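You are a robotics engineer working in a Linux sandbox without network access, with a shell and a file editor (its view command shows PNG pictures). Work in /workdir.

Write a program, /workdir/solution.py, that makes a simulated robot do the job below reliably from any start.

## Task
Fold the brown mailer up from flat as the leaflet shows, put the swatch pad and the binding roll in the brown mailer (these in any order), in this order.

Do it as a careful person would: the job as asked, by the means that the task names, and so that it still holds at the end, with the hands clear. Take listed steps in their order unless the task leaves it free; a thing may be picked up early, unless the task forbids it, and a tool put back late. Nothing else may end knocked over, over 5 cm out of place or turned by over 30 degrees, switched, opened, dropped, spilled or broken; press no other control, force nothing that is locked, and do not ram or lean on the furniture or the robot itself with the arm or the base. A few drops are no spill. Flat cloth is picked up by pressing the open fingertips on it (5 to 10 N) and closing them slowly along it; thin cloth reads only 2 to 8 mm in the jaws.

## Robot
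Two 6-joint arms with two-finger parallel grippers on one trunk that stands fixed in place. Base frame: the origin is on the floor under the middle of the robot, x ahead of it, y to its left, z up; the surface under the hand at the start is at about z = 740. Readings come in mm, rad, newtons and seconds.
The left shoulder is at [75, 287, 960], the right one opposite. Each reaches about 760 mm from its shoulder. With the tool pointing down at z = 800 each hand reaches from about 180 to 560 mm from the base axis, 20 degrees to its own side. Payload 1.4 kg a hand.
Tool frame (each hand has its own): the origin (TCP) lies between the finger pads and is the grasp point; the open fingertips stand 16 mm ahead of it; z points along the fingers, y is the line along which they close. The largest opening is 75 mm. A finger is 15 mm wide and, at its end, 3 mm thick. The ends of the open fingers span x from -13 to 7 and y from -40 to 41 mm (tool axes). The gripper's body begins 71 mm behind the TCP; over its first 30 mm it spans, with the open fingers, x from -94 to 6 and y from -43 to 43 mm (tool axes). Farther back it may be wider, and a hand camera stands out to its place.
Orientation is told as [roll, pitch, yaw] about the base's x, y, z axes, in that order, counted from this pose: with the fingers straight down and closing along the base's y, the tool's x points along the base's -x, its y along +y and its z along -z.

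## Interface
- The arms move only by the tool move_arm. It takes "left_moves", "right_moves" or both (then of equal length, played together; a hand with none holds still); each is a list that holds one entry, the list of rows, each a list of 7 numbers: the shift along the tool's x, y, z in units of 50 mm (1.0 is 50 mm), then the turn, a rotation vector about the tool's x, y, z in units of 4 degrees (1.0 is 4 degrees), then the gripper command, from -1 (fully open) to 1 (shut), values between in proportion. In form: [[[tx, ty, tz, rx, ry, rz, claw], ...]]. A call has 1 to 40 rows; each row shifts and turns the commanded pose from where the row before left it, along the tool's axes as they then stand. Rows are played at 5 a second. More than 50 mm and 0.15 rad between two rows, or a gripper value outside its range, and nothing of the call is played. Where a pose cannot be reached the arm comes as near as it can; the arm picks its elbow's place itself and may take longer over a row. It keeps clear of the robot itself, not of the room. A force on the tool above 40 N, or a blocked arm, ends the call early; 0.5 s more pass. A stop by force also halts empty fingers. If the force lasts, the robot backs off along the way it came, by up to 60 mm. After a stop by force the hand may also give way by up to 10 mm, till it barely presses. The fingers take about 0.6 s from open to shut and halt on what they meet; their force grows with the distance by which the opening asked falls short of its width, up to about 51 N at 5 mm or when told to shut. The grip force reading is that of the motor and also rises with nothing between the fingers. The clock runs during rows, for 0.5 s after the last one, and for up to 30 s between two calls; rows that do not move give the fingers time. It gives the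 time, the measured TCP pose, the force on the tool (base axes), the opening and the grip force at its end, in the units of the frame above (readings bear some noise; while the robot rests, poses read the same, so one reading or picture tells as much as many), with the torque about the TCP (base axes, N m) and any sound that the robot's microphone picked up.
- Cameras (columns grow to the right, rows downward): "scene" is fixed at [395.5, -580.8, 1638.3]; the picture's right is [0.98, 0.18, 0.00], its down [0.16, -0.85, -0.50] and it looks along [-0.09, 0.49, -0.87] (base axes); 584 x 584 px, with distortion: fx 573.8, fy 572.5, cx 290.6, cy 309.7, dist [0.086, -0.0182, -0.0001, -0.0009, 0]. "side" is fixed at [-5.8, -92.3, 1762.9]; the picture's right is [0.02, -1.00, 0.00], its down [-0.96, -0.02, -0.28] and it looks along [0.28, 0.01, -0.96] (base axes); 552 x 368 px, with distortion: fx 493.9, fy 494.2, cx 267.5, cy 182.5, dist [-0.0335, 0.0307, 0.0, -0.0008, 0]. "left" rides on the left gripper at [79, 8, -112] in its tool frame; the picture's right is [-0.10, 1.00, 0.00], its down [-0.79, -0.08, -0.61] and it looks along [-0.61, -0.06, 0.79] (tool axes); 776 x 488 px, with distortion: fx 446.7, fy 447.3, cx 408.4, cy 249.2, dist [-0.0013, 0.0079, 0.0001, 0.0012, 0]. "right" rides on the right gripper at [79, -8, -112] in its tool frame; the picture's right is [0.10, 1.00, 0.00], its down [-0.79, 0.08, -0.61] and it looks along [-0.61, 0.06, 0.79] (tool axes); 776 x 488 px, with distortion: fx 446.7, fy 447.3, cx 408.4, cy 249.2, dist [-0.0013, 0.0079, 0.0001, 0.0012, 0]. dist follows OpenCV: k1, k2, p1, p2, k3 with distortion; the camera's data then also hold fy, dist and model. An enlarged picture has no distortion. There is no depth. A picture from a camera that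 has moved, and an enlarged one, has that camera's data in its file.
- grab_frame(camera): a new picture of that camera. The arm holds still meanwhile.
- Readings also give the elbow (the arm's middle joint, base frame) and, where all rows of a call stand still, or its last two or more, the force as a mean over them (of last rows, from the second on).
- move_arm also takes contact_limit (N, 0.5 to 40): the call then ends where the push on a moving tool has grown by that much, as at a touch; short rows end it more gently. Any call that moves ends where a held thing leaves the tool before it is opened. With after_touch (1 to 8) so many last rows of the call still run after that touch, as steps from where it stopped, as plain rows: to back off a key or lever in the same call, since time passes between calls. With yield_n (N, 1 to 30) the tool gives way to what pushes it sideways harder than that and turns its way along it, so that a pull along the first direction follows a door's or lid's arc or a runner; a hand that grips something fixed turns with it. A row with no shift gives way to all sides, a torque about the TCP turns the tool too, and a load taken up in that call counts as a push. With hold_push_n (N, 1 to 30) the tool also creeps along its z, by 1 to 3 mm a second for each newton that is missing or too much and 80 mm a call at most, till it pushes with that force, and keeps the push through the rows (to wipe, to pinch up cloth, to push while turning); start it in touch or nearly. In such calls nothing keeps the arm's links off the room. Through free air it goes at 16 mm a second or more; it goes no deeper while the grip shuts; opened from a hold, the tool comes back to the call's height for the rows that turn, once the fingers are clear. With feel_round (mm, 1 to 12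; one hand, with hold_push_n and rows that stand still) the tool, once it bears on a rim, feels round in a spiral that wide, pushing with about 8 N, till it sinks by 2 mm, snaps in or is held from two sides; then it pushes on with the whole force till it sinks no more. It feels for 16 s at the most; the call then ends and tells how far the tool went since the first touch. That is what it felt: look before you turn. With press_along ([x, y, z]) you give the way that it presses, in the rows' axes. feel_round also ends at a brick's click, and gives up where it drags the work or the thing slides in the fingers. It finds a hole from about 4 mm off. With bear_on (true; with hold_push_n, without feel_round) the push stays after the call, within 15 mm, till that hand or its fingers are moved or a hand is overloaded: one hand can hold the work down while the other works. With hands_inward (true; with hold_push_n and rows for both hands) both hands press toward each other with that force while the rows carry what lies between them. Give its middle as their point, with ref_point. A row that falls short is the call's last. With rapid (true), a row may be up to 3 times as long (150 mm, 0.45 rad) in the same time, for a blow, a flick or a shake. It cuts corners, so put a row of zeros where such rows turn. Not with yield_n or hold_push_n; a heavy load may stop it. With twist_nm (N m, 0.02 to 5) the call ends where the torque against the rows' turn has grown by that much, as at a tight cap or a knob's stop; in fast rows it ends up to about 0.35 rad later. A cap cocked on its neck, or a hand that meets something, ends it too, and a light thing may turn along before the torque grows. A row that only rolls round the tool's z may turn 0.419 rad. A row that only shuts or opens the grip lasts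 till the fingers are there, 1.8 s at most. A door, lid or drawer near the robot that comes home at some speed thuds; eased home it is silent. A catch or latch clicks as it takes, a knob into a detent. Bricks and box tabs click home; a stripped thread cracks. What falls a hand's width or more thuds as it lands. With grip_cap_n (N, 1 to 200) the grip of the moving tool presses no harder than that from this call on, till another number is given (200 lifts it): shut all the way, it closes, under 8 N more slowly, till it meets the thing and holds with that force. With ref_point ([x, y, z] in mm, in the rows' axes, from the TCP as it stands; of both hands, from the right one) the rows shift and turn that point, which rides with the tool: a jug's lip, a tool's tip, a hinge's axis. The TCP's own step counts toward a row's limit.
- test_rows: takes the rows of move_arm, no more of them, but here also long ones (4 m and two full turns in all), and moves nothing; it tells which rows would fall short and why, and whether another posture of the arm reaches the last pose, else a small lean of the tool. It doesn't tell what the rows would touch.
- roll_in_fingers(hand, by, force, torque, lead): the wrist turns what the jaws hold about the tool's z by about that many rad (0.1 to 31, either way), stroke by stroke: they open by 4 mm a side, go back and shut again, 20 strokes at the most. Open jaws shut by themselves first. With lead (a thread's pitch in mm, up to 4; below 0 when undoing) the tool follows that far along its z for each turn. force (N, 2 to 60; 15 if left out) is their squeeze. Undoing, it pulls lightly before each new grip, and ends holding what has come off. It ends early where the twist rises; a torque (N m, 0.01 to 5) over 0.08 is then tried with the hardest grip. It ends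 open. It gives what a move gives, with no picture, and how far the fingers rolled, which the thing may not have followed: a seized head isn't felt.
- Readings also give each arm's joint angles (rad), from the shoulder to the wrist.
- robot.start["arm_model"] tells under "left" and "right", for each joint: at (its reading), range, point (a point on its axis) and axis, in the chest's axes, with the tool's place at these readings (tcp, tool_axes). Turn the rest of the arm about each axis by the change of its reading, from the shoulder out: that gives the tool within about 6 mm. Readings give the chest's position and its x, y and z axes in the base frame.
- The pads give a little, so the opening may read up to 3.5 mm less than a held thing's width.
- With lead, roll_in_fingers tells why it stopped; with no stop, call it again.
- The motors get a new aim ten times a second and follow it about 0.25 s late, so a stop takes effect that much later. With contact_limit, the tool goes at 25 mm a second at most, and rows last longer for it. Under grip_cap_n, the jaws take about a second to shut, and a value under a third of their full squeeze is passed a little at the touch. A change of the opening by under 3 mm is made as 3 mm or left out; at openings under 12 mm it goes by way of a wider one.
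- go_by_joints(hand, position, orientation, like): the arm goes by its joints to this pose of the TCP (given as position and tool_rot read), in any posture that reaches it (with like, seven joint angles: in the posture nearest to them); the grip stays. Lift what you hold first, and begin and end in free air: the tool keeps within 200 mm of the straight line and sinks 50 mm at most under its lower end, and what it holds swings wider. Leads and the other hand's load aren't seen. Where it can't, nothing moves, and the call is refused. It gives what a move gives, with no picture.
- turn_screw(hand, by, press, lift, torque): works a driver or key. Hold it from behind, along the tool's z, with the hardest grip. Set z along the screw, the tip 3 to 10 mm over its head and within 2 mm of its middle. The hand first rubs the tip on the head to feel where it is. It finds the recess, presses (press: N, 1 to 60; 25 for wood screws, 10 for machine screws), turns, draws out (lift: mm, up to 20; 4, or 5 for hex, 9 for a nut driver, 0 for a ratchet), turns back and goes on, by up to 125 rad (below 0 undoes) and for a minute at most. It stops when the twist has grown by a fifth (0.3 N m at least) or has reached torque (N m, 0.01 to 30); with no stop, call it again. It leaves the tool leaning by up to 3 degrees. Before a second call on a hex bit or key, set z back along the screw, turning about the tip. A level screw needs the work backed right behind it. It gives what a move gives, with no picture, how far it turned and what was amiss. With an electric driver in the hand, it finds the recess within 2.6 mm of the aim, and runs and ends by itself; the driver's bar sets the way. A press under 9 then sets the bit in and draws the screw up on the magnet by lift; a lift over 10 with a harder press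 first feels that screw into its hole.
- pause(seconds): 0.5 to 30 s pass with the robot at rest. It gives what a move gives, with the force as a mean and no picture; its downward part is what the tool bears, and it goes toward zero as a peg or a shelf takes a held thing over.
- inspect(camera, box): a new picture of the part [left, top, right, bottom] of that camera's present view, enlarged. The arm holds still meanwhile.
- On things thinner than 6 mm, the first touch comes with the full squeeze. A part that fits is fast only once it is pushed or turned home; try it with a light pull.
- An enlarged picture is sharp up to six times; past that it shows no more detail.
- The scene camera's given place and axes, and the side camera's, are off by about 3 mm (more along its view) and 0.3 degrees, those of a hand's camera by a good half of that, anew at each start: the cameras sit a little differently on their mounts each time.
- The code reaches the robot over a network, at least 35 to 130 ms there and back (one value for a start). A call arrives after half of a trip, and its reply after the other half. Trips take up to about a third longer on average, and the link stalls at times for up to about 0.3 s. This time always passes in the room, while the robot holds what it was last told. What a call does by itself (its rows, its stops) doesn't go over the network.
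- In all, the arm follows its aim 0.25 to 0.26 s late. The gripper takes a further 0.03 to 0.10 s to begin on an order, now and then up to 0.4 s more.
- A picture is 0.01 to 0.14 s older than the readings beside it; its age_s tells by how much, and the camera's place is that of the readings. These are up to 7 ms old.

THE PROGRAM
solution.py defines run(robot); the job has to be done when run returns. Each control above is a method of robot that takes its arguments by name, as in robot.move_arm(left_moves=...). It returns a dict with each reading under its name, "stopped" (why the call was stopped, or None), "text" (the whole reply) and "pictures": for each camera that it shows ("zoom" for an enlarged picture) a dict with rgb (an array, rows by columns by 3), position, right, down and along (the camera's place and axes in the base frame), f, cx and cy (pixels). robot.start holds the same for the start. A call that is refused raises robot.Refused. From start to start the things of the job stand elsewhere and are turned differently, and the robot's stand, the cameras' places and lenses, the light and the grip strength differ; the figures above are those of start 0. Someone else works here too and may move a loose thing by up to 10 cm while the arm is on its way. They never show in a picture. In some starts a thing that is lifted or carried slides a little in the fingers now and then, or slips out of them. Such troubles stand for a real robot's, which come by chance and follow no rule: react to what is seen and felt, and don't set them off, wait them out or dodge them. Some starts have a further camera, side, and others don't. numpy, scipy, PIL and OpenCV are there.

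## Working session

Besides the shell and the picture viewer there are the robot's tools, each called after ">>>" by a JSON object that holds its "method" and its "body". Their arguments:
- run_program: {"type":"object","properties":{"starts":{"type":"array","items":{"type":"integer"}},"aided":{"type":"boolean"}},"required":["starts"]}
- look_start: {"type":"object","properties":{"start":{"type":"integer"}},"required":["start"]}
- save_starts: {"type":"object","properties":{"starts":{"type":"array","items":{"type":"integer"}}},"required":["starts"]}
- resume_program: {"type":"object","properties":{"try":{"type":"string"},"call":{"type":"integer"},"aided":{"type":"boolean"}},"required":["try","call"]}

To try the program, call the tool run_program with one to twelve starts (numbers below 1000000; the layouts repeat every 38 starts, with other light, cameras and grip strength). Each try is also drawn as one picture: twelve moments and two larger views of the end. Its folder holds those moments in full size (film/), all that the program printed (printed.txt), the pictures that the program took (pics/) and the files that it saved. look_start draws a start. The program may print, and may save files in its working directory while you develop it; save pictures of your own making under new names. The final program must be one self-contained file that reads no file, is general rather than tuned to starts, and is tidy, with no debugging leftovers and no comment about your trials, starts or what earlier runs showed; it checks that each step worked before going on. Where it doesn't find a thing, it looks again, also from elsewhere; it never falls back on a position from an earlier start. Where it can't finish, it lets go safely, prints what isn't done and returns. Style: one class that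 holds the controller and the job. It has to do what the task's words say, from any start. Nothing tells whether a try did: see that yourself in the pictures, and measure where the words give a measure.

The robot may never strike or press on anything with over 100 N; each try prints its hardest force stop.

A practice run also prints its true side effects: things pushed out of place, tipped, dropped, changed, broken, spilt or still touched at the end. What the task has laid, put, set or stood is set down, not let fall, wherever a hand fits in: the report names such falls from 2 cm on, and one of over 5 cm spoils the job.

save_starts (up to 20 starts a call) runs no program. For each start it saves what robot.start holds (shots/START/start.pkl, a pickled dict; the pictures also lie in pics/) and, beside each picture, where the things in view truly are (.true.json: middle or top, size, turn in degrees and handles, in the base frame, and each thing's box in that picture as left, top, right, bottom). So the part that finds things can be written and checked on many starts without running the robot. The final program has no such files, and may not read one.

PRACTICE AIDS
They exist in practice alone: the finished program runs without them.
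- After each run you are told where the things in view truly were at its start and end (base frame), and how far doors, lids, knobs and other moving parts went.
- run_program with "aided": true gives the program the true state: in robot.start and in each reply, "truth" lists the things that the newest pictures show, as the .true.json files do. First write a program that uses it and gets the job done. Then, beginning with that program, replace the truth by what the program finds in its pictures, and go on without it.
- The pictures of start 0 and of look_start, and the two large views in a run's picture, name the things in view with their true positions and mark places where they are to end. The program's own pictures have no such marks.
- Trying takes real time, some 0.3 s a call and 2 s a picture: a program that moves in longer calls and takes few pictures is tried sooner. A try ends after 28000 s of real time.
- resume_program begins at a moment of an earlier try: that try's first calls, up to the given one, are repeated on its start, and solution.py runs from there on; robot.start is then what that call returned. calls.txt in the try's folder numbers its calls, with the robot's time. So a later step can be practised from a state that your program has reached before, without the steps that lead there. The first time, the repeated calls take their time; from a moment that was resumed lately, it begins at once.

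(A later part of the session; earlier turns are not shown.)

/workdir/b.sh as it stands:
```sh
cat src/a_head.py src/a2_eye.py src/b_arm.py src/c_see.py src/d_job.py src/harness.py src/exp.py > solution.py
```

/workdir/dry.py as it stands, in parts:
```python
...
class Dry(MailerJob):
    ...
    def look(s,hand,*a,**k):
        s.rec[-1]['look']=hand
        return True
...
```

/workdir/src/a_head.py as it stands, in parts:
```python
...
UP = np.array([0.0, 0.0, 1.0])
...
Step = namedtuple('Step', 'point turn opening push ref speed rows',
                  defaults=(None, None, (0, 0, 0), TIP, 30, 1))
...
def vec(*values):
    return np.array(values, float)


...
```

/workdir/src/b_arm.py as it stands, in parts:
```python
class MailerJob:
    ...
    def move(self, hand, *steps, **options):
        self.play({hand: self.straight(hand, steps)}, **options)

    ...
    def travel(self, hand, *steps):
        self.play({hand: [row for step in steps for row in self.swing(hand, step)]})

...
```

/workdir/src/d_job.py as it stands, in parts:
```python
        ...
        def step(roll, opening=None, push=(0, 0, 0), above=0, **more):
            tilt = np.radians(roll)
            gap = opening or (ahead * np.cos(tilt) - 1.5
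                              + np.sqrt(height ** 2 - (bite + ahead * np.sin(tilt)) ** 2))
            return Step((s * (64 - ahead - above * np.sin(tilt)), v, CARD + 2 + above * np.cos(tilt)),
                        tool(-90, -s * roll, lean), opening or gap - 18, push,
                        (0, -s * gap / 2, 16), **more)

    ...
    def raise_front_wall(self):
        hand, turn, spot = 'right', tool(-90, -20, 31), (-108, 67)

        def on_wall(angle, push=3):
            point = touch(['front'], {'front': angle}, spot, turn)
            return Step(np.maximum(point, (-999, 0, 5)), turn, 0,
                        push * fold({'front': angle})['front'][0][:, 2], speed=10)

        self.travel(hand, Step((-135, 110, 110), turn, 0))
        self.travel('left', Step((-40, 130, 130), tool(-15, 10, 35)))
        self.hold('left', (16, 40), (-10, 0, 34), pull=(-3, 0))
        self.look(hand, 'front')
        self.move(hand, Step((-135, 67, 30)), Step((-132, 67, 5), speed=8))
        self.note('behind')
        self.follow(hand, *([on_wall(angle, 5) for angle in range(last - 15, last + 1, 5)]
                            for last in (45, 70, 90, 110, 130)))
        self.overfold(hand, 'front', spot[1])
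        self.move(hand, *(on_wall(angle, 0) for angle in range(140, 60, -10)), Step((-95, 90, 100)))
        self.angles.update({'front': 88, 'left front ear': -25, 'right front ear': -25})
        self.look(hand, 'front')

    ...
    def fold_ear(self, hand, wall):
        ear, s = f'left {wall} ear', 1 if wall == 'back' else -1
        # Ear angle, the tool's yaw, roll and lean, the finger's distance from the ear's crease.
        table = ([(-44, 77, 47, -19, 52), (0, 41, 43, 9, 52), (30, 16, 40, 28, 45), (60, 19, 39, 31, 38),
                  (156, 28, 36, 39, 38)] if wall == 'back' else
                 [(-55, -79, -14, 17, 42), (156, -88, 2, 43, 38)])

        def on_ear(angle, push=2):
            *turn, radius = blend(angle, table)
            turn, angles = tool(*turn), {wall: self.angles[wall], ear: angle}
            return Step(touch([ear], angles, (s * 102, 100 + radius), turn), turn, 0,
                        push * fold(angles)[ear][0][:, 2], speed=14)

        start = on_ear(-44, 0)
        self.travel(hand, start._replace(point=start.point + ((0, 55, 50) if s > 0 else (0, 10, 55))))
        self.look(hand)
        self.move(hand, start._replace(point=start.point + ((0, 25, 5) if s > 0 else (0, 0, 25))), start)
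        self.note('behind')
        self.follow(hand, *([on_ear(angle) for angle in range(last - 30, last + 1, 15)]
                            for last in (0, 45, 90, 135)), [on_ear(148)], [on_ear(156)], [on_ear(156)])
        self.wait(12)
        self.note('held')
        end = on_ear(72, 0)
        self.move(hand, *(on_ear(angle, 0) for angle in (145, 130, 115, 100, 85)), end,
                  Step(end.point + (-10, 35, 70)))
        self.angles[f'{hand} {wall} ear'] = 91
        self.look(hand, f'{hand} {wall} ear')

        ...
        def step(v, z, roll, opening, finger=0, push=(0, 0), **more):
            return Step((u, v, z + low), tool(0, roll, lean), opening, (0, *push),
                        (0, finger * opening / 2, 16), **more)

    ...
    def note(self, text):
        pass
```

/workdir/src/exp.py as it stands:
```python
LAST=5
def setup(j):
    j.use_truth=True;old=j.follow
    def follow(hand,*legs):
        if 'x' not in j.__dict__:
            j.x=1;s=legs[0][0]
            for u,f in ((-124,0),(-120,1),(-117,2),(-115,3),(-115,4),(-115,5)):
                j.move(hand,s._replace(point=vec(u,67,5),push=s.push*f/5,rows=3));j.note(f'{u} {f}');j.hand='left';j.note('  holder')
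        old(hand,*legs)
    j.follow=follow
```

```bash
cd /workdir; cat src/a2_eye.py; cat dry.py; cat n.sh; cat off.py
```

```text
def card_edges():
    """Points along every panel's rim: the panel's number, the flat point, the outward normal."""
    found = []
    for number, panel in enumerate(PANELS.values()):
        for a, b in zip(panel.corners, np.roll(panel.corners, -1, 0)):
            length = np.linalg.norm(b - a)
            normal = vec(a[1] - b[1], b[0] - a[0]) / length
            normal *= np.sign(normal @ (a - panel.corners.mean(0)))
            for along in np.arange(3, length - 2, 5):
                found.append((number, *(a + (b - a) * along / length), CARD / 2, *normal, 0))
    found = np.array(found)
    return found[:, 0].astype(int), found[:, 1:4], found[:, 4:]


EDGE_PANEL, EDGE_POINT, EDGE_NORMAL = card_edges()


@lru_cache(64)
def stacked(angle_items):
    return [np.array(part) for part in zip(*fold(dict(angle_items)).values())]


def placed(pose, angles):
    """All panels' turns and shifts in the base frame, for a mailer at x, y and yaw."""
    turns, shifts = stacked(tuple(angles.items()))
    yaw = spin((0, 0, pose[2]))
    return yaw @ turns, shifts @ yaw.T + (pose[0], pose[1], TABLE)


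def view_of(picture):
    """A picture with its camera, and with what in it has the colour of card or of the table."""
    red, green, blue = cv2.split(cv2.GaussianBlur(picture['rgb'].astype(np.float32), (0, 0), 0.8))
    chroma = (red - blue) / (red + blue + 10)
    card = (chroma > 0.1) & (green > 0.62 * red) & (green < 0.92 * red)
    table = (chroma < -0.1) & (green > 0.62 * blue)
    return View(vec(*picture['position']),
                np.array([picture['right'], picture['down'], picture['along']], float),
                vec(picture['f'], picture.get('fy', picture['f'])),
                vec(picture['cx'], picture['cy']), picture.get('dist', np.zeros(5)),
                cv2.merge([red, green, blue]), card.astype(np.float32), table.astype(np.float32))


def project(view, points):
    """The pixels of points; those far outside the field of view get a pixel off the picture."""
    local = (points - view.position) @ view.axes.T
    flat = local[..., :2] / np.maximum(local[..., 2:], 1)
    x, y = flat[..., 0], flat[..., 1]
    k1, k2, p1, p2, k3 = view.dist
    r2 = np.minimum(x * x + y * y, 2)
    bulge = 1 + r2 * (k1 + r2 * (k2 + r2 * k3))
    bent = np.stack([x * bulge + 2 * p1 * x * y + p2 * (r2 + 2 * x * x),
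                     y * bulge + 2 * p2 * x * y + p1 * (r2 + 2 * y * y)], -1)
    return np.where(r2[..., None] < 2, bent, flat) * view.focal + view.centre


def sample(image, pixels):
    """The image's values at these pixels, 0 off the picture."""
    spots = np.clip(pixels, -9, 9999).astype(np.float32).reshape(-1, 2)
    padded = np.resize(spots, (len(spots) // 1000 + 1, 1000, 2))
    values = cv2.remap(image, padded, None, cv2.INTER_LINEAR)
    return values.reshape(-1, *image.shape[2:])[:len(spots)].reshape(*pixels.shape[:-1],
                                                                    *image.shape[2:])


def first_hit(eye, points, turns, shifts):
    """How far along the ray from the eye through each point (1 at the point) card is met."""
    nearest = np.full(len(points), np.inf)
    for panel, turn, shift in zip(PANELS.values(), turns, shifts):
        start, rays = (eye - shift) @ turn, (points - eye) @ turn
        far = (CARD / 2 - start[2]) / np.where(abs(rays[:, 2]) > 1e-9, rays[:, 2], 1e-9)
        met = (far > 0) & inside(panel.corners, start + far[:, None] * rays)
        nearest = np.where(met, np.minimum(nearest, far), nearest)
    return nearest


def outline(view, pose, angles):
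    """The rim points that form the card's outline: their numbers, and their flat points."""
    turns, shifts = placed(pose, angles)
    turn, shift = turns[EDGE_PANEL], shifts[EDGE_PANEL]
    eye = np.einsum('ni,nij->nj', view.position - shift, turn) - EDGE_POINT
    rim_shows = (eye * EDGE_NORMAL).sum(1) > 0
    flat = EDGE_POINT + np.outer(np.sign(eye[:, 2]) * np.where(rim_shows, -1, 1), UP * CARD / 2)
    clear = np.all([np.isinf(first_hit(view.position, np.einsum(
        'nij,nj->ni', turn, EDGE_POINT + out * EDGE_NORMAL) + shift, turns, shifts))
        for out in (1.5, 5)], 0)
    broadside = abs(eye[:, 2]) > 0.1 * np.linalg.norm(eye, axis=1)
    chosen = np.flatnonzero(clear & broadside)
    return chosen, flat[chosen]


def carried(pose, angles, chosen, flat):
    """Flat points of the chosen rim points' panels, in the base frame."""
    turns, shifts = placed(pose, angles)
    return np.einsum('nij,nj->ni', turns[EDGE_PANEL[chosen]], flat) + shifts[EDGE_PANEL[chosen]]


def find_edges(view, pose, angles, reach):
    """Seeks the step from card to table across the expected outline, `reach` pixels each way."""
    chosen, flat = outline(view, pose, angles)
    normals = EDGE_NORMAL[chosen]
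    at, out, along = (project(view, carried(pose, angles, chosen, flat + step))
                      for step in (0, normals, np.cross(normals, UP)))
    across = (along - at)[:, ::-1] * (1, -1)
    across *= (np.sign(((out - at) * across).sum(1))
               / (np.linalg.norm(across, axis=1) + 1e-9))[:, None]
    offsets = np.arange(-reach - 3, reach + 3.1, 0.5)
    line = at[:, None] + across[:, None] * offsets[:, None]
    warmth = sample(view.colour[..., 0] - view.colour[..., 2], line)
    drop = ((warmth[:, 4:-8] - warmth[:, 8:-4]) * sample(view.card, line[:, :-12])
            * sample(view.table, line[:, 12:]))
    best = np.clip(drop.argmax(1), 1, drop.shape[1] - 2)
    before, peak, after = (drop[np.arange(len(at)), best + k] for k in (-1, 0, 1))
    finer = np.clip((before - after) / (2 * (before - 2 * peak + after) - 1e-6), -1, 1)
    pixels = at + across * (offsets[6:-6][best] + finer / 2)[:, None]
    seen = peak > 12
    return Edges(chosen[seen], flat[seen], pixels[seen], across[seen])


def misfit(view, pose, angles, edges):
    """How many pixels each found edge lies from where this mailer would have it."""
    at = project(view, carried(pose, angles, edges.chosen, edges.flat))
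    return ((at - edges.pixels) * edges.across).sum(1)


def nudged(view, change):
    """The view with its camera turned (degrees) and shifted (mm) a little."""
    return view._replace(axes=spin(change[:3]) @ view.axes, position=view.position + change[3:])


def align(view, pose, angles, camera_doubt, pose_doubt, angle_doubt, reaches):
    """Fits camera, pose and crease angles to the edges in a view, each within its doubt."""
    names = list(angle_doubt)
    doubt = np.r_[np.repeat(camera_doubt, 3), np.repeat(pose_doubt, (2, 1)),
                  list(angle_doubt.values())]

    def unpack(x):
        x = x * doubt
        return (nudged(view, x[:6]), pose + x[6:9],
                {**angles, **{name: angles.get(name, 0) + d for name, d in zip(names, x[9:])}})

    x = np.zeros(len(doubt))
    for reach in reaches:
        edges = find_edges(*unpack(x), reach)
        for _ in range(3):
            off = misfit(*unpack(x), edges)
            slopes = np.array([misfit(*unpack(x + 0.01 * step), edges) - off
                               for step in np.eye(len(x))]) / 0.01
            weighted = slopes / (1 + (5 * off / reach) ** 2) / reach
            x = x - np.linalg.solve(weighted @ slopes.T + np.eye(len(x)), weighted @ off + x)
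    good = abs(misfit(*unpack(x), edges)) < 1.5
    spread = doubt * np.sqrt(np.diag(np.linalg.inv(weighted @ slopes.T + np.eye(len(x)))))
    return Fit(*unpack(x), Edges(*(part[good] for part in edges)), spread[6:9],
               dict(zip(names, spread[9:])))


def outline_scores(view, pose, angles, turns, shifts):
    """For rigid moves of the mailer, the share of its outline that parts card from table."""
    chosen, flat = (part[::3] for part in outline(view, pose, angles))
    pairs = np.array([carried(pose, angles, chosen, flat + out * EDGE_NORMAL[chosen])
                      for out in (-9, 9)])
    sign = cv2.GaussianBlur(view.card - view.table, (0, 0), 2)
    scores = []
    for first in range(0, len(turns), 2000):
        moved = (pairs @ turns[first:first + 2000, None].swapaxes(-1, -2)
                 + shifts[first:first + 2000, None, None])
        inner, outer = sample(sign, project(view, moved)).swapaxes(0, 1)
        scores.append((np.minimum(inner, -outer) + (inner - outer) / 4).mean(1) / 1.5)
    return np.concatenate(scores)


def lattice(*spans):
    """All combinations of values, each from minus to plus its span in the given steps."""
    axes = [np.arange(-(span // step), span // step + 1) * step for span, step in spans]
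    return np.stack(np.meshgrid(*axes), -1).reshape(-1, len(spans)).astype(float)


def seek_mailer(view, pose, angles, far, turned):
    """The best pose of the mailer within that far and that many degrees, with its score."""
    for moves in (lattice((far, 14), (far, 14), (turned, 5)), lattice((9, 3), (9, 3), (3, 1))):
        turns = Rotation.from_euler('z', moves[:, 2:], degrees=True).as_matrix()
        centre = vec(pose[0], pose[1], 0)
        scores = outline_scores(view, pose, angles, turns,
                                centre - turns @ centre + moves * (1, 1, 0))
        pose = pose + moves[scores.argmax()]
    return pose, scores.max()


def seek_camera(view, pose):
    """The view with its camera turned so that it best shows the flat blank at this pose."""
    for moves in (lattice((7.5, 1.5), (7.5, 1.5), (6, 3)), lattice((1, 0.5), (1, 0.5), (2, 1))):
        turns = view.axes.T @ Rotation.from_rotvec(moves, degrees=True).as_matrix() @ view.axes
        scores = outline_scores(view, pose, {}, turns, view.position - turns @ view.position)
        view = view._replace(axes=view.axes @ turns[scores.argmax()])
    return view


import sys,pickle,inspect
src=''.join(open('src/'+f).read() for f in('a_head.py','a2_eye.py','b_arm.py','c_see.py','d_job.py'));exec(src)
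import geo
np.set_printoptions(precision=0,suppress=True,linewidth=200)
SHORT={'front':'F','back':'B','lid':'lid','tuck':'tk'}
for s in HANDS:
    for n,k in(('outer','O'),('top','T'),('inner','I'),('front ear','fe'),('back ear','be'),('wing','w')): SHORT[f'{s} {n}']=s[0].upper()+k
class Fake:
    def __init__(s,start):
        s.start=start;s.P={h:(vec(*start[h+'_position']),Rotation.from_euler('xyz',start[h+'_tool_rot']).as_matrix()@FINGERS_DOWN) for h in HANDS};s.g={h:75 for h in HANDS};s.t=0
    def rep(s):
        r={'stopped':None,'clock':s.t,'text':''}
        for h in HANDS: r.update({h+'_position':s.P[h][0],h+'_tool_rot':Rotation.from_matrix(s.P[h][1]@FINGERS_DOWN).as_euler('xyz'),h+'_grip_width':s.g[h],h+'_finger_force':10,h+'_wrist_force':(0,0,0)})
        return r
    def move_arm(s,**k):
        for h in HANDS:
            for r in k.get(h+'_moves',[[]])[0]:
                assert np.linalg.norm(r[:3])<=1 and np.linalg.norm(r[3:6])*4<=8.59
                p,R=s.P[h];s.P[h]=p+R@r[:3]*50,R@spin(vec(*r[3:6])*4);s.g[h]=(1-r[6])*37.5
        s.t+=.7+.2*max(len(v[0]) for n,v in k.items() if 'moves' in n);return s.rep()
    def pause(s,seconds): s.t+=seconds;return s.rep()
class Dry(MailerJob):
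    def __init__(s,k,pose):
        super().__init__(Fake(pickle.load(open(f'shots/{k}/start.pkl','rb'))));s.pose=vec(*pose);s.rec=[];s.free=False
    def true_pose(s,h): return s.aim[h] if h in s.aim else super().true_pose(h)
    def look(s,hand,*a,**k):
        s.rec[-1]['look']=hand
        return True
    def swing(s,h,st):
        s.free=True;r=super().swing(h,st);s.free=False;return r
    def row(s,h,*a):
        r=super().row(h,*a);fn=[f.function for f in inspect.stack(0) if f.function not in('row','swing','straight','move','travel','<listcomp>','<dictcomp>','<lambda>','<module>')][:2] or ['-']
        s.rec.append(dict(h=h,P={x:s.aim[x] for x in HANDS},g=dict(s.opening),an=dict(s.angles),free=s.free,fn=fn[0]+'<'+fn[-1],pose=s.pose.copy()));return r
def spheres(j,h,P,g):
    q,m=j.inverse(h,*P);_,_,pts,ax=j.forward(h,q);S=geo.spheres_c(g);J4,el=pts[3],pts[2]
    return np.vstack([P[0]+S[:,:3]@P[1].T,pts[4]+25*ax[4],J4,(2*J4+el)/3,(J4+2*el)/3,el]),np.r_[S[:,3],geo.ARM_R],m
def check(j,tray=None,verbose=True,lim=dict(ik=12,slab=15,hands=15,card=12,board=20,tray=10,wall=20)):
    worst={}
    for r in j.rec:
        h=r['h'];C,rr,m=spheres(j,h,r['P'][h],r['g'][h]);o='left' if h=='right' else 'right';C2,r2,_=spheres(j,o,r['P'][o],r['g'][o])
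        box=lambda lo,hi:(np.linalg.norm(np.maximum(np.maximum(vec(*lo)-C,C-vec(*hi)),0),axis=1)-rr).min()
        v=dict(ik=m,slab=box((-200,-360,830),(130,360,890)),hands=(np.linalg.norm(C[:,None]-C2,axis=2)-rr[:,None]-r2).min())
        if r['free']:
            L=(C-(r['pose'][0],r['pose'][1],740))@spin((0,0,r['pose'][2]));t,_=geo.tree({SHORT[k]:a for k,a in r['an'].items()});v['card']=min((t.query(L)[0]-rr).min(),(L[:,2]-rr).min())
        if tray is not None:
            d=np.stack([((tray[0]+195+.5*(C[:,2]-740))-C[:,0])*.894,C[:,1]-tray[1]-340,C[:,2]-1010],1);v['board']=(np.where((d>0).any(1),np.linalg.norm(np.maximum(d,0),axis=1),d.max(1))-rr).min()
            v['tray']=box((tray[0]-140,tray[1]-135,740),(tray[0]+140,tray[1]+135,795));v['wall']=(tray[0]+411-C[:,0]-rr).min()
        for k,x in v.items():
            if x<lim[k]: key=(r['fn'],h[0],k);worst[key]=min(worst.get(key,(99,'')),(x,str(((r['P'][h][0]+16*r['P'][h][1][:,2]-(r['pose'][0],r['pose'][1],740))@spin((0,0,r['pose'][2]))).round().astype(int).tolist()).replace(' ','')+'FM'[not r['free']]))
    return worst
if __name__=='__main__':
    for pose in eval(sys.argv[1]):
        j=Dry(30,pose)
        try:
            for h in HANDS: j.travel(h,j.within_reach(h,Step((20,170,190),tool(-75,0,10))))
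            j.rec=[]
            for st in j.stages()[1:]: st()
        except Trouble as e: print(e,j.rec[-1]['fn'])
        print(pose,round(j.robot.t),'; '.join(f'{a} {b} {c} {v[0]:.0f} {v[1]}' for (a,b,c),v in check(j).items()))
#!/bin/bash
d=$(ls -d /workdir/runs/* | sort -V | tail -1); [ -n "$1" ] && d=$(ls -d /workdir/runs/$1_*); echo $d; cut -c1-${W:-250} $d/notes.txt
import sys,pickle,glob,time
src=''.join(open('src/'+f).read() for f in('a_head.py','a2_eye.py','b_arm.py','c_see.py','d_job.py'));exec(src)
from mont import mont
from PIL import Image
np.set_printoptions(precision=1,suppress=True,linewidth=200)
h=open('src/harness.py').read();exec(h[h.index('def plain'):h.index('class Spy')])
def rundir(r=None):
    return glob.glob(f'runs/{int(r):03d}_*')[0] if r else sorted(glob.glob('runs/*'))[-1]
def load(r=None):
    d=rundir(r);return pickle.load(open(d+'/log.pkl','rb')),pickle.load(open(d+'/states.pkl','rb'))
def job(state):
    j=MailerJob.__new__(MailerJob);j.__dict__.update(unplain(plain(state)));return j
def shot_of(e): return e['posture'],view_of(e['pic'])._replace(position=e['mount'][0],axes=e['mount'][1])
def view_at(e): return view_of(e['pic'])._replace(position=e['view'][0],axes=e['view'][1])
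def draw(img,view,pose,angles,col=(0,255,0),all_=False):
    img=np.ascontiguousarray(img)
    if all_:
        T,S=placed(pose,angles);P=np.einsum('nij,nj->ni',T[EDGE_PANEL],EDGE_POINT+UP*1.4)+S[EDGE_PANEL]
    else:
        ch,fl=outline(view,pose,angles);P=carried(pose,angles,ch,fl)
    for p in project(view,P):
        if abs(p).max()<3000: cv2.circle(img,(int(p[0]*8),int(p[1]*8)),10,col,-1,cv2.LINE_AA,3)
    return img
def show(ims,n=3,w=520,tags=None):
    ims=[cv2.resize(m,(w,int(w*m.shape[0]/m.shape[1])),interpolation=cv2.INTER_AREA) for m in ims]
    Image.fromarray(mont(ims,n,None,tags or [str(i) for i in range(len(ims))])).save('v/a.png')
```

```bash
cd /workdir; python3 - <<'E'
s=open('src/d_job.py').read()
s=s.replace("""        self.move(hand, Step((-135, 67, 30)), Step((-132, 67, 5), speed=8))
        self.note('behind')
""","""        self.move(hand, Step((-135, 67, 30)), Step((-132, 67, 5), speed=8))
        self.note('behind')
        for u, push in ((-124, 0), (-120, 1), (-116, 3), (-115, 5)):
            self.move(hand, on_wall(30, push)._replace(point=vec(u, 67, 5), rows=3))
        self.note('under')
""")
a=s.index("        table = ([(-44, 77");b=s.index("        def on_ear")
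s=s[:a]+"""        if wall == 'back':
            table = [(-40, 62, 67, -7, 50), (0, 35, 59, -8, 50), (50, 23, 64, -6, 48),
                     (100, 26, 59, 12, 45), (158, 45, 51, 26, 45)]
        elif hand == 'left':
            table = [(-40, 64, 11, -41, 50), (0, 48, 19, -40, 50), (50, 38, 25, -38, 48),
                     (100, 56, 18, -38, 45), (158, 65, 4, -40, 45)]
        else:
            table = [(-40, -81, -25, 52, 50), (0, -89, -36, 51, 50), (50, -95, -46, 50, 48),
                     (100, -83, 9, 53, 45), (158, -72, 32, 51, 45)]

"""+s[b:]
s=s.replace("(s * 102, 100 + radius)","(s * 79, 100 + radius)")
open('src/d_job.py','w').write(s)
open('src/exp.py','w').write("LAST=5\ndef setup(j):\n    j.use_truth=True\n")
E
sh b.sh; cat t42.py; python3 dry.py "[(410,125,12),(378,20,10),(400,240,15)]"
```

```text
exec(open('dry.py').read().split("if __name__")[0])
from scipy.spatial.distance import cdist
np.set_printoptions(precision=0,suppress=True,linewidth=200)
POSES=[(378,-22,8),(378,130,12),(385,280,10),(420,0,15),(420,260,15)]
KS=eval(sys.argv[2]);wall=sys.argv[1];s=1 if wall=='back' else -1;ear=f'left {wall} ear';E='Lbe' if s>0 else 'Lfe';H=15
back=np.arange(0,66.,2);half=np.interp(back,(0,10,25,45,65),(2.5,4,7,14,22))
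FIN=np.vstack([np.c_[x,y,-back] for x in(5.5+0*back,-6-back) for y in(half,-half)])
AN=[-40,-20,0,15,30,50,75,100,120,140,158];FR={a:fold({wall:90,ear:a})[ear] for a in AN}
def contact(a,r,R):
    T,S=FR[a];f=FIN@R.T@T+(s*(64+H),100+r,0);o=inside(PANELS[ear].corners,f);z=np.where(o,f[:,2],-99);k=z.argmax()
    w=np.exp((z-z[k])/1.5);c=(f*w[:,None]).sum(0)/w.sum()
    return T@(s*(64+H),100+r,-z[k])+S,abs(c[0])-64,c[1]-100
hold={1:geo.mirror(geo.WP(vec(15,40,5),tool(-32,0,42),{},50)),-1:geo.WP(vec(16,40,5),tool(-10,0,34),{},50)}
HB={(k,q):geo.body(-k,[hold[k]],q) for k in(1,-1) for q in POSES}
K=[-40,0,50,100,158]
def ev(X,verbose=False):
    W=[];lev=[]
    for a in AN:
        *t,r=[np.interp(a,K,c) for c in X.T];R=tool(*t);p,zc,rc=contact(a,r,R);lev.append(zc/max(rc,3))
        W.append(geo.WP(p,R,{'B':90,'F':90,'Lbe':90 if s<0 else a,'Lfe':a if s<0 else -18},0,skip=(E,)))
    ik=[];hh=[];sl=[]
    for k in KS:
        Wk=W if k>0 else [geo.mirror(w) for w in W]
        for q in POSES:
            b=geo.body(k,Wk,q);ik.append(b['m']);sl.append(b['slab'])
            if q in (POSES[0],POSES[2]):
                h=HB[k,q];hh.append((cdist(b['C'][:,30:].reshape(-1,3),h['C'][0,30:]).reshape(len(W),-1,len(h['r'])-30)-b['r'][30:,None]-h['r'][30:]).min((1,2)))
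            if q==POSES[1]: cc=geo.card_clear(Wk,b)
    ik,hh,sl=np.min(ik,0),np.min(hh,0),np.min(sl,0);lev=np.array(lev)
    if verbose: print('lev',lev*100,'\nik',ik,'\nhands',hh,'\nslab',sl,'\ncard',cc)
    pen=lambda x,l:(np.maximum(0,l-x)**1.3).sum()
    return (lev**2*(.5,.5,1,2,2,2,1,1,1,1,1)).sum()*6+.1*(pen(ik,20)+pen(hh,18)+pen(sl,20)+2*pen(cc,8))+(np.diff(X[:,:3],axis=0)**2).sum()/2500
X=np.array(eval(sys.argv[3]),float)
rng=np.random.default_rng(0);c=ev(X,True);import time;t0=time.time()
while time.time()-t0<150:
    sg=rng.choice([2,5,10]);D=rng.normal(size=X.shape)*sg*(rng.random((5,1))<.4)*(1,1,1,.3);Y=X+D;Y[:,3]=np.clip(Y[:,3],36,(50,50,48,45,45));d=ev(Y)
    if d<c: X,c=Y,d
print(wall,c,np.c_[K,X].round().astype(int).tolist());ev(X.round(),True)
(410, 125, 12) 394 raise_back_wall<raise_back_wall l card 12 [152,153,122]F; fold_ear<ears_r r card 7 [-77,-136,63]F
(378, 20, 10) 394 raise_back_wall<raise_back_wall l card 11 [153,153,121]F; fold_ear<ears_l l card -2 [105,140,66]F
(400, 240, 15) 394 raise_back_wall<raise_back_wall l card 11 [149,153,121]F; fold_ear<ears_r r card 6 [-78,-136,62]F
```

```bash
cd /workdir; W=170 ./n.sh 076; cat geo.py
```

```text
/workdir/runs/076_start25
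resumed /workdir/runs/075_start25/states.pkl 4
== stage 4 at 154.0
[159] look0: l(-16,50,90) e(-2,0,0) F(-2,2,0) g50/0 Lbe=-36 front=19 back=93 Rbe=-36 lid=-7  
[162] hold: l(17,38,9) e(0,-1,0) F(1,2,24) g50/0   
[162] look1: r(-135,110,110) e(0,0,0) F(0,1,0) g0/40   
[165] behind: r(-133,68,5) e(-1,1,0) F(0,1,1) g0/40   
[166] -124 0: r(-124,67,6) e(0,0,1) F(0,1,1) g0/41   
[166]   holder: l(16,38,9) e(-1,-1,0) F(1,3,25) g50/0   
[167] -120 1: r(-118,66,8) e(2,-1,3) F(-2,0,0) g0/40   
[167]   holder: l(16,38,9) e(-1,-1,0) F(0,2,24) g50/0   
[168] -117 2: r(-119,67,6) e(-2,0,1) F(-3,1,-1) g0/40 front=18  
[168]   holder: l(16,38,9) e(0,-1,0) F(1,2,24) g50/0   
[170] -115 3: r(-119,67,5) e(-4,0,0) F(-5,2,1) g0/40   
[170]   holder: l(16,38,9) e(0,-1,0) F(1,2,23) g50/0   
[171] -115 4: r(-119,68,5) e(-4,1,0) F(-4,1,2) g0/40   
[171]   holder: l(16,38,9) e(0,-1,0) F(1,1,23) g50/0   
[172] -115 5: r(-119,68,5) e(-4,1,0) F(-6,1,1) g0/40   
[172]   holder: l(16,38,9) e(0,-1,0) F(1,1,25) g50/0   
[174] leg [-106.   67.   21.] [4. 0. 4.]: r(-113,68,19) e(-7,1,-2) F(-7,1,-1) g0/40 front=33  
[176] leg [-86.  67.  40.] [ 7. -1.  0.]: r(-85,69,42) e(0,2,1) F(-6,2,-2) g0/39 front=68 M[1.5 0.1 0.7] 
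[177] leg [-69.  67.  45.] [ 8. -2. -4.]: r(-68,68,46) e(1,1,1) F(-6,0,2) g0/40 front=87 M[1.6 0.1 0.7] 
[179] leg [-54.  67.  45.] [ 8. -3. -6.]: r(-53,68,44) e(1,1,0) F(-5,0,2) g0/40 front=107 M[1.6 0.  0.7] 
[180] leg [-40.  67.  38.] [ 7. -3. -8.]: r(-39,67,38) e(1,0,0) F(-5,1,3) g0/40 front=128 M[1.8 0.  0.7] 
[181] over136 r46 f6 short1.5: r(-37,67,37) e(-2,0,0) F(-3,-1,3) g0/40 front=131 M[ 1.8 -0.1  0.8] 
[183] over142 r46 f8 short2.0: r(-34,66,34) e(-3,-1,0) F(-5,1,8) g0/40 Lfe=-4 front=137 Rfe=-4 M[ 1.7 -0.   0.8] 
[184] over146 r45 f10 short2.1: r(-32,66,31) e(-3,-1,1) F(-7,1,10) g0/40 Lfe=-14 front=142 Rfe=-14 M[ 1.7 -0.   0.8] 
[185] over149 r45 f13 short2.0: r(-30,65,30) e(-2,-2,1) F(-7,0,13) g0/40 Lfe=-22 front=145 Rfe=-22 M[ 1.8 -0.   0.7] 
[187] over149 r45 f15 short0.9: r(-29,65,29) e(-1,-2,0) F(-8,-2,12) g0/40 Lfe=-28 front=147 Rfe=-28 M[ 1.7 -0.1  0.8] 
[188] over149 r45 f16 short0.9: r(-29,65,29) e(-2,-2,0) F(-8,-1,12) g0/40  M[ 1.8 -0.1  0.7] 
[204] held: r(-29,65,29) e(-1,-2,0) F(-5,-2,12) g0/40 Lfe=-33 Rfe=-33 M[ 2.1 -0.2  0.8] 
[207] look2: r(-96,91,100) e(-1,1,0) F(2,-2,-2) g0/40 Lfe=-16 front=88 Rfe=-16 M[ 2.1 -0.1  0.8] 
== stage 5 at 207.2
[214] look3: r(111,180,94) e(0,0,2) F(2,0,1) g0/40   
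[216] behind: r(110,125,43) e(-1,1,0) F(-3,0,1) g0/40   
[218] leg [ 75. 152.  40.] [-2.  0. -0.]: r(70,150,40) e(-4,-2,0) F(4,0,0) g0/40 back=92 Rbe=8  
[219] leg [ 39. 136.  38.] [-0. -2. -1.]: r(41,138,39) e(2,1,1) F(4,0,-2) g0/40 Rbe=42  
[220] leg [ 24. 107.  37.] [ 1. -3. -1.]: r(24,106,38) e(1,-1,1) F(1,0,-2) g0/40 Rbe=93  
[222] leg [32. 76. 38.] [ 2. -2. -1.]: r(34,76,41) e(2,0,4) F(-2,3,0) g0/40 back=85 Rbe=133  
[223] leg [38. 70. 38.] [ 4. -2. -3.]: r(39,71,39) e(0,1,1) F(-2,2,0) g0/40 back=82 Rbe=140  
[224] leg [42. 67. 38.] [ 5. -3. -4.]: r(42,68,39) e(-1,1,1) F(-2,2,0) g0/40 Rbe=145  
[224] leg [42. 67. 38.] [ 6. -4. -5.]: r(41,68,36) e(-1,1,-2) F(-3,1,1) g0/40   
[237] held: r(41,68,36) e(-1,1,-2) F(0,-1,1) g0/40   
[240] look4: r(18,154,107) e(0,0,0) F(1,-2,-2) g0/40 Rbe=86  
[244] look5: r(-100,135,94) e(0,0,1) F(-2,2,1) g0/40   
[246] behind: r(-100,125,40) e(0,0,1) F(0,0,2) g0/41   
[247] leg [-70. 141.  39.] [2. 0. 0.]: r(-65,141,42) e(4,0,2) F(-2,0,1) g0/40 front=90 Rfe=5  
[248] leg [-44. 135.  40.] [ 1. -2. -1.]: r(-52,138,38) e(-8,3,-2) F(-5,3,0) g0/40 front=96 Rfe=21  
[250] leg [-26. 109.  41.] [ 1. -3. -2.]: r(-52,124,33) e(-26,16,-8) F(-10,8,3) g0/40 front=102 Rt=2 Ro=-3  
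[251] leg [-33.  78.  40.] [ 4. -7. -5.]: r(-48,88,34) e(-15,10,-7) F(-7,6,1) g0/40  M[5.6 4.9 3.2] 
[252] leg [-40.  71.  40.] [ 6. -9. -5.]: r(-49,76,36) e(-9,5,-4) F(-4,5,0) g0/40 front=105 M[5.6 4.9 3.2] 
[253] leg [-45.  68.  40.] [  7. -10.  -5.]: r(-49,67,38) e(-4,-1,-2) F(-2,3,2) g0/40  M[5.5 5.  3.3] 
[254] leg [-45.  68.  40.] [ 8. -9. -4.]: r(-48,65,40) e(-3,-2,0) F(-6,3,0) g0/41 Rfe=19 M[5.7 4.8 3.3] 
[266] held: r(-47,64,40) e(-2,-3,0) F(-5,2,-1) g0/40 Rfe=13 M[5.7 4.8 3.3] 
[269] look6: r(-42,155,110) e(-2,0,0) F(0,-1,-1) g0/40 front=88 Rfe=4 Rt=1 Ro=0 M[6.5 3.9 3.7] 
== stage 6 at 269.1
import numpy as np, cv2, pickle
from scipy.spatial import cKDTree
from scipy.spatial.transform import Rotation as Rot
np.set_printoptions(precision=1,suppress=True,linewidth=200)
A=lambda *a: np.array(a,float)
Z=A(0,0,1);R0=np.diag([-1.,1.,-1.]);MIR=np.diag([1.,-1,1]);rad=np.radians
def rv(v): return cv2.Rodrigues(np.asarray(v,float))[0]
def Rx(d): return rv([rad(d),0,0])
def Ry(d): return rv([0,rad(d),0])
def Rz(d): return rv([0,0,rad(d)])
def tool(yaw,roll=0,lean=0): return Rz(yaw)@Rx(-roll)@Ry(-lean)@R0
LO=A(-2.58,-1.53,.035,-1.535,.035,-2.059);HI=A(3.0,2.05,3.05,1.535,3.1,2.059)
def ik(side,p,R):
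    """p (n,3), R (n,3,3) -> q (n,6), margin (n,), arm points (n,4,3)"""
    W=p-R@A(43.8,0,166.4)-A(60,300*side,960);az=np.arctan2(W[:,1],W[:,0]);e=np.stack([np.cos(az),np.sin(az),0*az],1);t=np.stack([-e[:,1],e[:,0],0*az],1)
    a=R[:,:,2];q5=np.arcsin(np.clip((a*t).sum(1),-1,1));phi=np.arctan2(-a[:,2],(a*e).sum(1))
    f=e*np.cos(phi)[:,None]-Z*np.sin(phi)[:,None];up=np.cross(f,t)
    q6=np.arctan2(-(R[:,:,1]*up).sum(1),-(R[:,:,0]*up).sum(1))
    J4=W-74*f;r=(J4*e).sum(1)-20;z=J4[:,2];D=np.hypot(r,z);L1,L2=264,252.2
    g=np.arccos(np.clip((D*D-L1*L1-L2*L2)/(2*L1*L2),-1,1));q3=g+0.2408
    q2=np.arctan2(r,z)-np.arctan2(L2*np.sin(g),L1+L2*np.cos(g));q4=phi-q2-q3+np.pi/2
    q=np.stack([-az,q2,q3,q4,q5+np.pi/2,q6],1)
    m=np.minimum(np.minimum(q-LO,HI-q).min(1)*200,L1+L2-D)
    o=A(60,300*side,960);el=e*(20+L1*np.sin(q2))[:,None]+Z*(L1*np.cos(q2))[:,None]
    return q,m,np.stack([W+25*up,J4,(2*J4+el)/3,(J4+2*el)/3,el],1)+o
ARM_R=A(45,42,38,38,48)
def spheres(w):
    S=[]
    for s,r in ((2,1.6),(9,2.2),(18,3),(30,4.5),(44,7),(60,10)):
        for x in np.linspace(6-r,-6-s+1.4*r,3+int(s>15)+int(s>40)):
            S+=[(x,k*(w/2+r),16-s,r) for k in(1,-1)]
    S+=[(x,k*(w/2+11),16-77,12) for x in(-80,-55,-30,-4) for k in(1,-1)]
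    S+=[(x,y,16-90,13) for x in(-81,-56,-30,-4) for y in(-35,-12,12,35)]
    S+=[(-80,0,16-113,19)]+[(-44,0,16-s,30) for s in(115,145,180)]+[(86,0,16-140,24)]+[(x,0,16-142,12) for x in(0,25,50)]
    return np.array(S)
def panels():
    P={'base':(None,None,None,[(-64,-103.3),(64,-103.3),(64,103.3),(-64,103.3)]),
       'F':('base',(-64,0),(0,1),[(-122,-101.4),(-64,-101.4),(-64,101.4),(-122,101.4)]),
       'B':('base',(64,0),(0,-1),[(64,-101.4),(122,-101.4),(122,101.4),(64,101.4)]),
       'lid':('B',(122,0),(0,-1),[(122,-93),(247,-93),(247,93),(122,93)]),
       'tk':('lid',(247,0),(0,-1),[(247,-88),(278,-88),(295.5,-77),(299,-65),(299,65),(295.5,77),(278,88),(247,88)])}
    for s,n in((1,'L'),(-1,'R')):
        def add(k,par,v,poly): P[n+k]=(par,(0,s*v),(s,0),[(a,s*b) for a,b in poly])
        ear=[(67,100),(120,100),(117.7,135),(104,161),(70,161),(67,157)]
        add('fe','F',100,[(-a,b) for a,b in ear]);add('be','B',100,ear)
        add('w','lid',92,[(126,92),(129,104),(138,117),(155,129.5),(178,142),(223,142),(240,92)])
        add('O','base',103.3,[(-65.4,103.3),(65.4,103.3),(65.4,161.3),(-65.4,161.3)])
        add('T',n+'O',161.3,[(-65.4,161.3),(65.4,161.3),(62,168),(-62,168)])
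        add('I',n+'T',168,[(-62,168),(62,168),(58.7,225),(-58.7,225)])
    return P
PAN=panels()
def fold(ang):
    T={}
    for n,(par,h,ax,_) in PAN.items():
        if par is None: T[n]=np.eye(3),np.zeros(3);continue
        R=rv(A(*ax,0)*rad(ang.get(n,0)));c=A(*h,1.4);Rp,tp=T[par];T[n]=Rp@R,tp+Rp@(c-R@c)
    return T
def inside(poly,P):
    a=np.array(poly,float);b=np.roll(a,-1,0);c=(b-a)[:,0]*(P[...,None,1]-a[:,1])-(b-a)[:,1]*(P[...,None,0]-a[:,0])
    return (c>=0).all(-1)|(c<=0).all(-1)
def cloud(poly,st=5):
    a=np.array(poly,float);g=np.stack(np.meshgrid(*[np.arange(l,h,st) for l,h in zip(a.min(0),a.max(0))]),-1).reshape(-1,2)
    e=[np.linspace(p,q,int(np.linalg.norm(p-q)/3)+2) for p,q in zip(a,np.roll(a,-1,0))]
    P=np.vstack([g[inside(poly,g)]]+e);return np.c_[P,np.full(len(P),1.4)]
CL={n:cloud(p[3]) for n,p in PAN.items()}
_trees={}
def tree(ang,skip=()):
    key=(tuple(sorted((k,round(v)) for k,v in ang.items())),tuple(skip))
    if key not in _trees:
        T=fold(ang);ns=[n for n in PAN if n not in skip];_trees[key]=cKDTree(np.vstack([CL[n]@T[n][0].T+T[n][1] for n in ns])),sum(([n]*len(CL[n]) for n in ns),[])
    return _trees[key]
def finger_pts(w=0):
    s=np.arange(0,66,1.);t=np.interp(s,[0,10,25,45,65],[2.5,4,7,14,22])+w/2
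    return np.vstack([np.c_[x+0*s,k*t,16-s] for x in(5.5,-6-s) for k in(1,-1)])
FP=finger_pts()
def touch(names,ang,uv,R):
    """tip position at which the shut fingers bear on the outer face of the panels, the tip over flat point uv"""
    Rp,tp=fold(ang)[names[0]];P=(FP-A(0,0,16))@(Rp.T@R).T+A(*uv,0);ins=np.any([inside(PAN[n][3],P) for n in names],0)
    return Rp@A(*uv,-P[ins,2].max())+tp
def WP(p,R,ang,g=0,ref=(0,0,16),skip=()): return dict(p=A(*p)-R@A(*ref),R=R,g=g,ang=dict(ang),skip=tuple(skip))
def mirror(w):
    sw=lambda k:{'L':'R','R':'L'}.get(k[0],k[0])+k[1:]
    return dict(p=MIR@w['p'],R=MIR@w['R']@MIR,g=w['g'],ang={sw(k):v for k,v in w['ang'].items()},skip=tuple(sw(k) for k in w['skip']))
def body(side,W,pose):
    M=Rz(pose[2]);o=A(pose[0],pose[1],740);p=np.array([w['p'] for w in W]);R=np.array([w['R'] for w in W])
    q,m,arm=ik(side,p@M.T+o,M@R);S=np.array([spheres_c(w['g']) for w in W])
    C=np.concatenate([p[:,None]+np.einsum('nij,nkj->nki',R,S[...,:3]),(arm-o)@M],1);r=np.r_[S[0,:,3],ARM_R]
    Cw=C@M.T+o;d=np.stack([Cw[...,0]-130,abs(Cw[...,2]-860)-30],-1);slab=(np.where((d>0).any(-1),np.linalg.norm(np.maximum(d,0),axis=-1),d.max(-1))-r).min(1)
    return dict(q=q,m=m,C=C,r=r,slab=slab)
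_sp={}
def spheres_c(g):
    g=round(g)
    if g not in _sp:_sp[g]=spheres(g)
    return _sp[g]
def card_clear(W,b,near=28,who=False):
    """clearance to the card and table; the fingers may touch the panels in skip, and the table near the tip"""
    out=[];nm=[];nf=len(spheres_c(0))-32;tipz=16-spheres_c(0)[:,2]
    for w,C in zip(W,b['C']):
        t,names=tree(w['ang']);d,i=t.query(C);d=d-b['r']-1.4
        if w['skip']:
            t2,n2=tree(w['ang'],w['skip']);d2,i2=t2.query(C[:nf]);d[:nf]=d2-b['r'][:nf]-1.4
        d[:nf]+=5
        tb=C[:,2]-b['r'];tb[:nf]+=np.maximum(0,22-tipz[:nf]*.35)
        k=d.argmin();out.append(min(d[k],tb.min()));nm.append((n2[i2[k]] if w['skip'] and k<nf else names[i[k]],int(k)) if d[k]<tb.min() else ('table',int(tb.argmin())))
    return (np.array(out),nm) if who else np.array(out)
def pair(a,b):
    d=np.linalg.norm(a['C'][:,:,None]-b['C'][:,None],axis=-1)-a['r'][:,None]-b['r'][None]
    return d.min((1,2))
if __name__=='__main__':
    exec(open('lib.py').read().split('import builtins')[0]);exec(open('caldata.py').read())
    for h,s in(('left',1),('right',-1)):
        K=Kin(CAL[30]['models'][h])
        for q in (A(.3,.8,1.5,.5,1.2,.7),A(-.5,1.1,1.,-.3,2,-1.2)):
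            p,R=K.fk(q);print(q,np.round(ik(s,p[None],R[None])[0]-q,3).tolist())
```

```bash
cd /workdir; python3 - <<'E'
s=open('src/d_job.py').read()
a=s.index("        start = on_ear(-44, 0)");b=s.index("        self.note('behind')\n        self.follow(hand, *([on_ear")
s=s[:a]+"""        def drawn_back(step, far, up):
            return step._replace(point=step.point - far * step.turn[:, 2] + up * UP)

        start = on_ear(-44, 0)
        self.travel(hand, drawn_back(start, 65, 35))
        self.look(hand, f'{hand} {wall} ear')
        self.move(hand, drawn_back(start, 50, 5), start)
"""+s[b:]
s=s.replace("""end,
                  Step(end.point + (-10, 35, 70)))""","""end,
                  drawn_back(end, 50, 5), drawn_back(end, 65, 45))""")
open('src/d_job.py','w').write(s)
E
sh b.sh; python3 dry.py "[(410,125,12),(378,20,10),(400,240,15)]"; python3 smoke.py 75 4
```

```text
(410, 125, 12) 399 raise_back_wall<raise_back_wall l card 12 [152,153,122]F; fold_ear<ears_r r card 5 [87,-132,62]F; fold_ear<ears_l l card 6 [99,124,74]F
(378, 20, 10) 399 raise_back_wall<raise_back_wall l card 11 [153,153,121]F; fold_ear<ears_r r card 5 [91,-136,59]F; fold_ear<ears_l l card 2 [88,128,55]F
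(400, 240, 15) 400 raise_back_wall<raise_back_wall l card 11 [149,153,121]F; fold_ear<ears_r r card 6 [99,-124,74]F; fold_ear<ears_l l card 6 [99,124,74]F
ok 117 s, 2966 chars
resume 075_start25 [['82', '152.9']]
```

```bash
cd /workdir; sed -i 's/drawn_back(start, 65, 35)/drawn_back(start, 65, 55)/' src/d_job.py; sh b.sh; python3 dry.py "[(410,125,12),(378,20,10),(400,240,15)]"; python3 smoke.py 75 4
```

```text
(410, 125, 12) 400 raise_back_wall<raise_back_wall l card 12 [152,153,122]F; fold_ear<ears_r r card -2 [99,-124,94]F; fold_ear<ears_l l card -2 [99,124,94]F
(378, 20, 10) 401 raise_back_wall<raise_back_wall l card 11 [153,153,121]F; fold_ear<ears_r r card -2 [99,-124,94]F; fold_ear<ears_l l card -2 [99,124,94]F
(400, 240, 15) 401 raise_back_wall<raise_back_wall l card 11 [149,153,121]F; fold_ear<ears_r r card -2 [96,-124,87]F; fold_ear<ears_l l card -2 [99,124,94]F
ok 118 s, 2967 chars
resume 075_start25 [['82', '152.9']]
```

>>> {"method": "resume_program", "body": {"try": "075_start25", "call": 82, "aided": true}}

```text
start 25: the program ran to its end; ended at 274 s after 54 calls; force stops 0; side effects: mailer is still touched; picture: runs/077_start25/film.png
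truly, at the start (base frame, mm): brown mailer middle [410.0, 125.0, 741.0], turned -78.0 degrees; swatch pad middle [557.0, -105.0, 752.0], turned 164.0 degrees; brown mailer inside top [414.0, 126.0, 743.0], turned -78.0 degrees; binding roll middle [386.0, -208.0, 756.0], turned 56.0 degrees; brown mailer left outer wall middle [382.0, 254.0, 741.0], turned to 0.0 degrees (shut 90.0, open 0.0); brown mailer left wall top middle [375.0, 286.0, 741.0], turned to 0.0 degrees (shut 90.0, open 0.0); brown mailer left front ear middle [293.0, 231.0, 741.0], turned to 0.0 degrees (shut 90.0, open 0.0); brown mailer left back ear middle [472.0, 270.0, 741.0], turned to 0.0 degrees (shut 90.0, open 0.0); brown mailer left inner wall middle [368.0, 317.0, 741.0], turned to 0.0 degrees (shut 90.0, open 0.0); brown mailer front wall middle [320.0, 105.0, 741.0], turned to 0.0 degrees (shut 90.0, open 0.0); brown mailer right inner wall middle [452.0, -67.0, 741.0], turned to 0.0 degrees (shut 90.0, open 0.0); brown mailer back wall middle [501.0, 145.0, 741.0], turned to 0.0 degrees (shut 90.0, open 0.0); brown mailer right front ear middle [348.0, -20.0, 741.0], turned to -0.0 degrees (shut 90.0, open 0.0); brown mailer right wall top middle [445.0, -36.0, 741.0], turned to 0.0 degrees (shut 90.0, open 0.0); brown mailer right outer wall middle [439.0, -5.0, 741.0], turned to 0.0 degrees (shut 90.0, open 0.0); brown mailer left lid wing middle [568.0, 276.0, 741.0], turned to 0.0 degrees (shut 90.0, open 0.0)
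truly, at the end (base frame, mm): brown mailer middle [416.0, 127.0, 741.0], turned -74.0 degrees; swatch pad middle [531.0, -119.0, 752.0], turned 169.0 degrees; brown mailer inside top [420.0, 128.0, 743.0], turned -74.0 degrees; binding roll middle [506.0, -175.0, 756.0], turned 39.0 degrees; brown mailer back wall middle [481.0, 146.0, 770.0], turned to 81.9 degrees (shut 90.0, open 0.0); brown mailer front wall middle [351.0, 109.0, 770.0], turned to 82.8 degrees (shut 90.0, open 0.0); brown mailer left outer wall middle [380.0, 255.0, 742.0], turned to 0.3 degrees (shut 90.0, open 0.0); brown mailer right front ear middle [404.0, 23.0, 773.0], turned to 95.0 degrees (shut 90.0, open 0.0); brown mailer left back ear middle [464.0, 269.0, 767.0], turned to -35.9 degrees (shut 90.0, open 0.0); brown mailer right inner wall middle [469.0, -62.0, 742.0], turned to -0.0 degrees (shut 90.0, open 0.0); brown mailer right wall top middle [461.0, -31.0, 742.0], turned to -0.1 degrees (shut 90.0, open 0.0); brown mailer left front ear middle [309.0, 230.0, 768.0], turned to -15.6 degrees (shut 90.0, open 0.0); brown mailer right outer wall middle [452.0, 0.0, 742.0], turned to 0.0 degrees (shut 90.0, open 0.0); brown mailer left wall top middle [371.0, 286.0, 742.0], turned to -0.0 degrees (shut 90.0, open 0.0); brown mailer right back ear middle [498.0, 23.0, 771.0], turned to 36.4 degrees (shut 90.0, open 0.0); brown mailer lid middle [502.0, 151.0, 859.0], turned to -7.8 degrees (shut 90.0, open 0.0)
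truly, parts that move: brown mailer left outer wall turns from 90 (shut) to 0 (open) degrees: 0 at the start, 0 to 0.3 on the way, 0.3 at the end; brown mailer left wall top turns from 90 (shut) to 0 (open) degrees: 0 at the start, 0 to 0 on the way, -0 at the end; brown mailer left front ear turns from 90 (shut) to 0 (open) degrees: 0 at the start, -31.8 to 0 on the way, -15.6 at the end; brown mailer left back ear turns from 90 (shut) to 0 (open) degrees: 0 at the start, -38.7 to 0 on the way, -35.9 at the end; brown mailer left inner wall turns from 90 (shut) to 0 (open) degrees: 0 at the start, 0 to 0 on the way, 0 at the end; brown mailer front wall turns from 90 (shut) to 0 (open) degrees: 0 at the start, 0 to 147.7 on the way, 82.8 at the end; brown mailer right inner wall turns from 90 (shut) to 0 (open) degrees: 0 at the start, 0 to 0 on the way, -0 at the end; brown mailer back wall turns from 90 (shut) to 0 (open) degrees: 0 at the start, 0 to 93.4 on the way, 81.9 at the end
```

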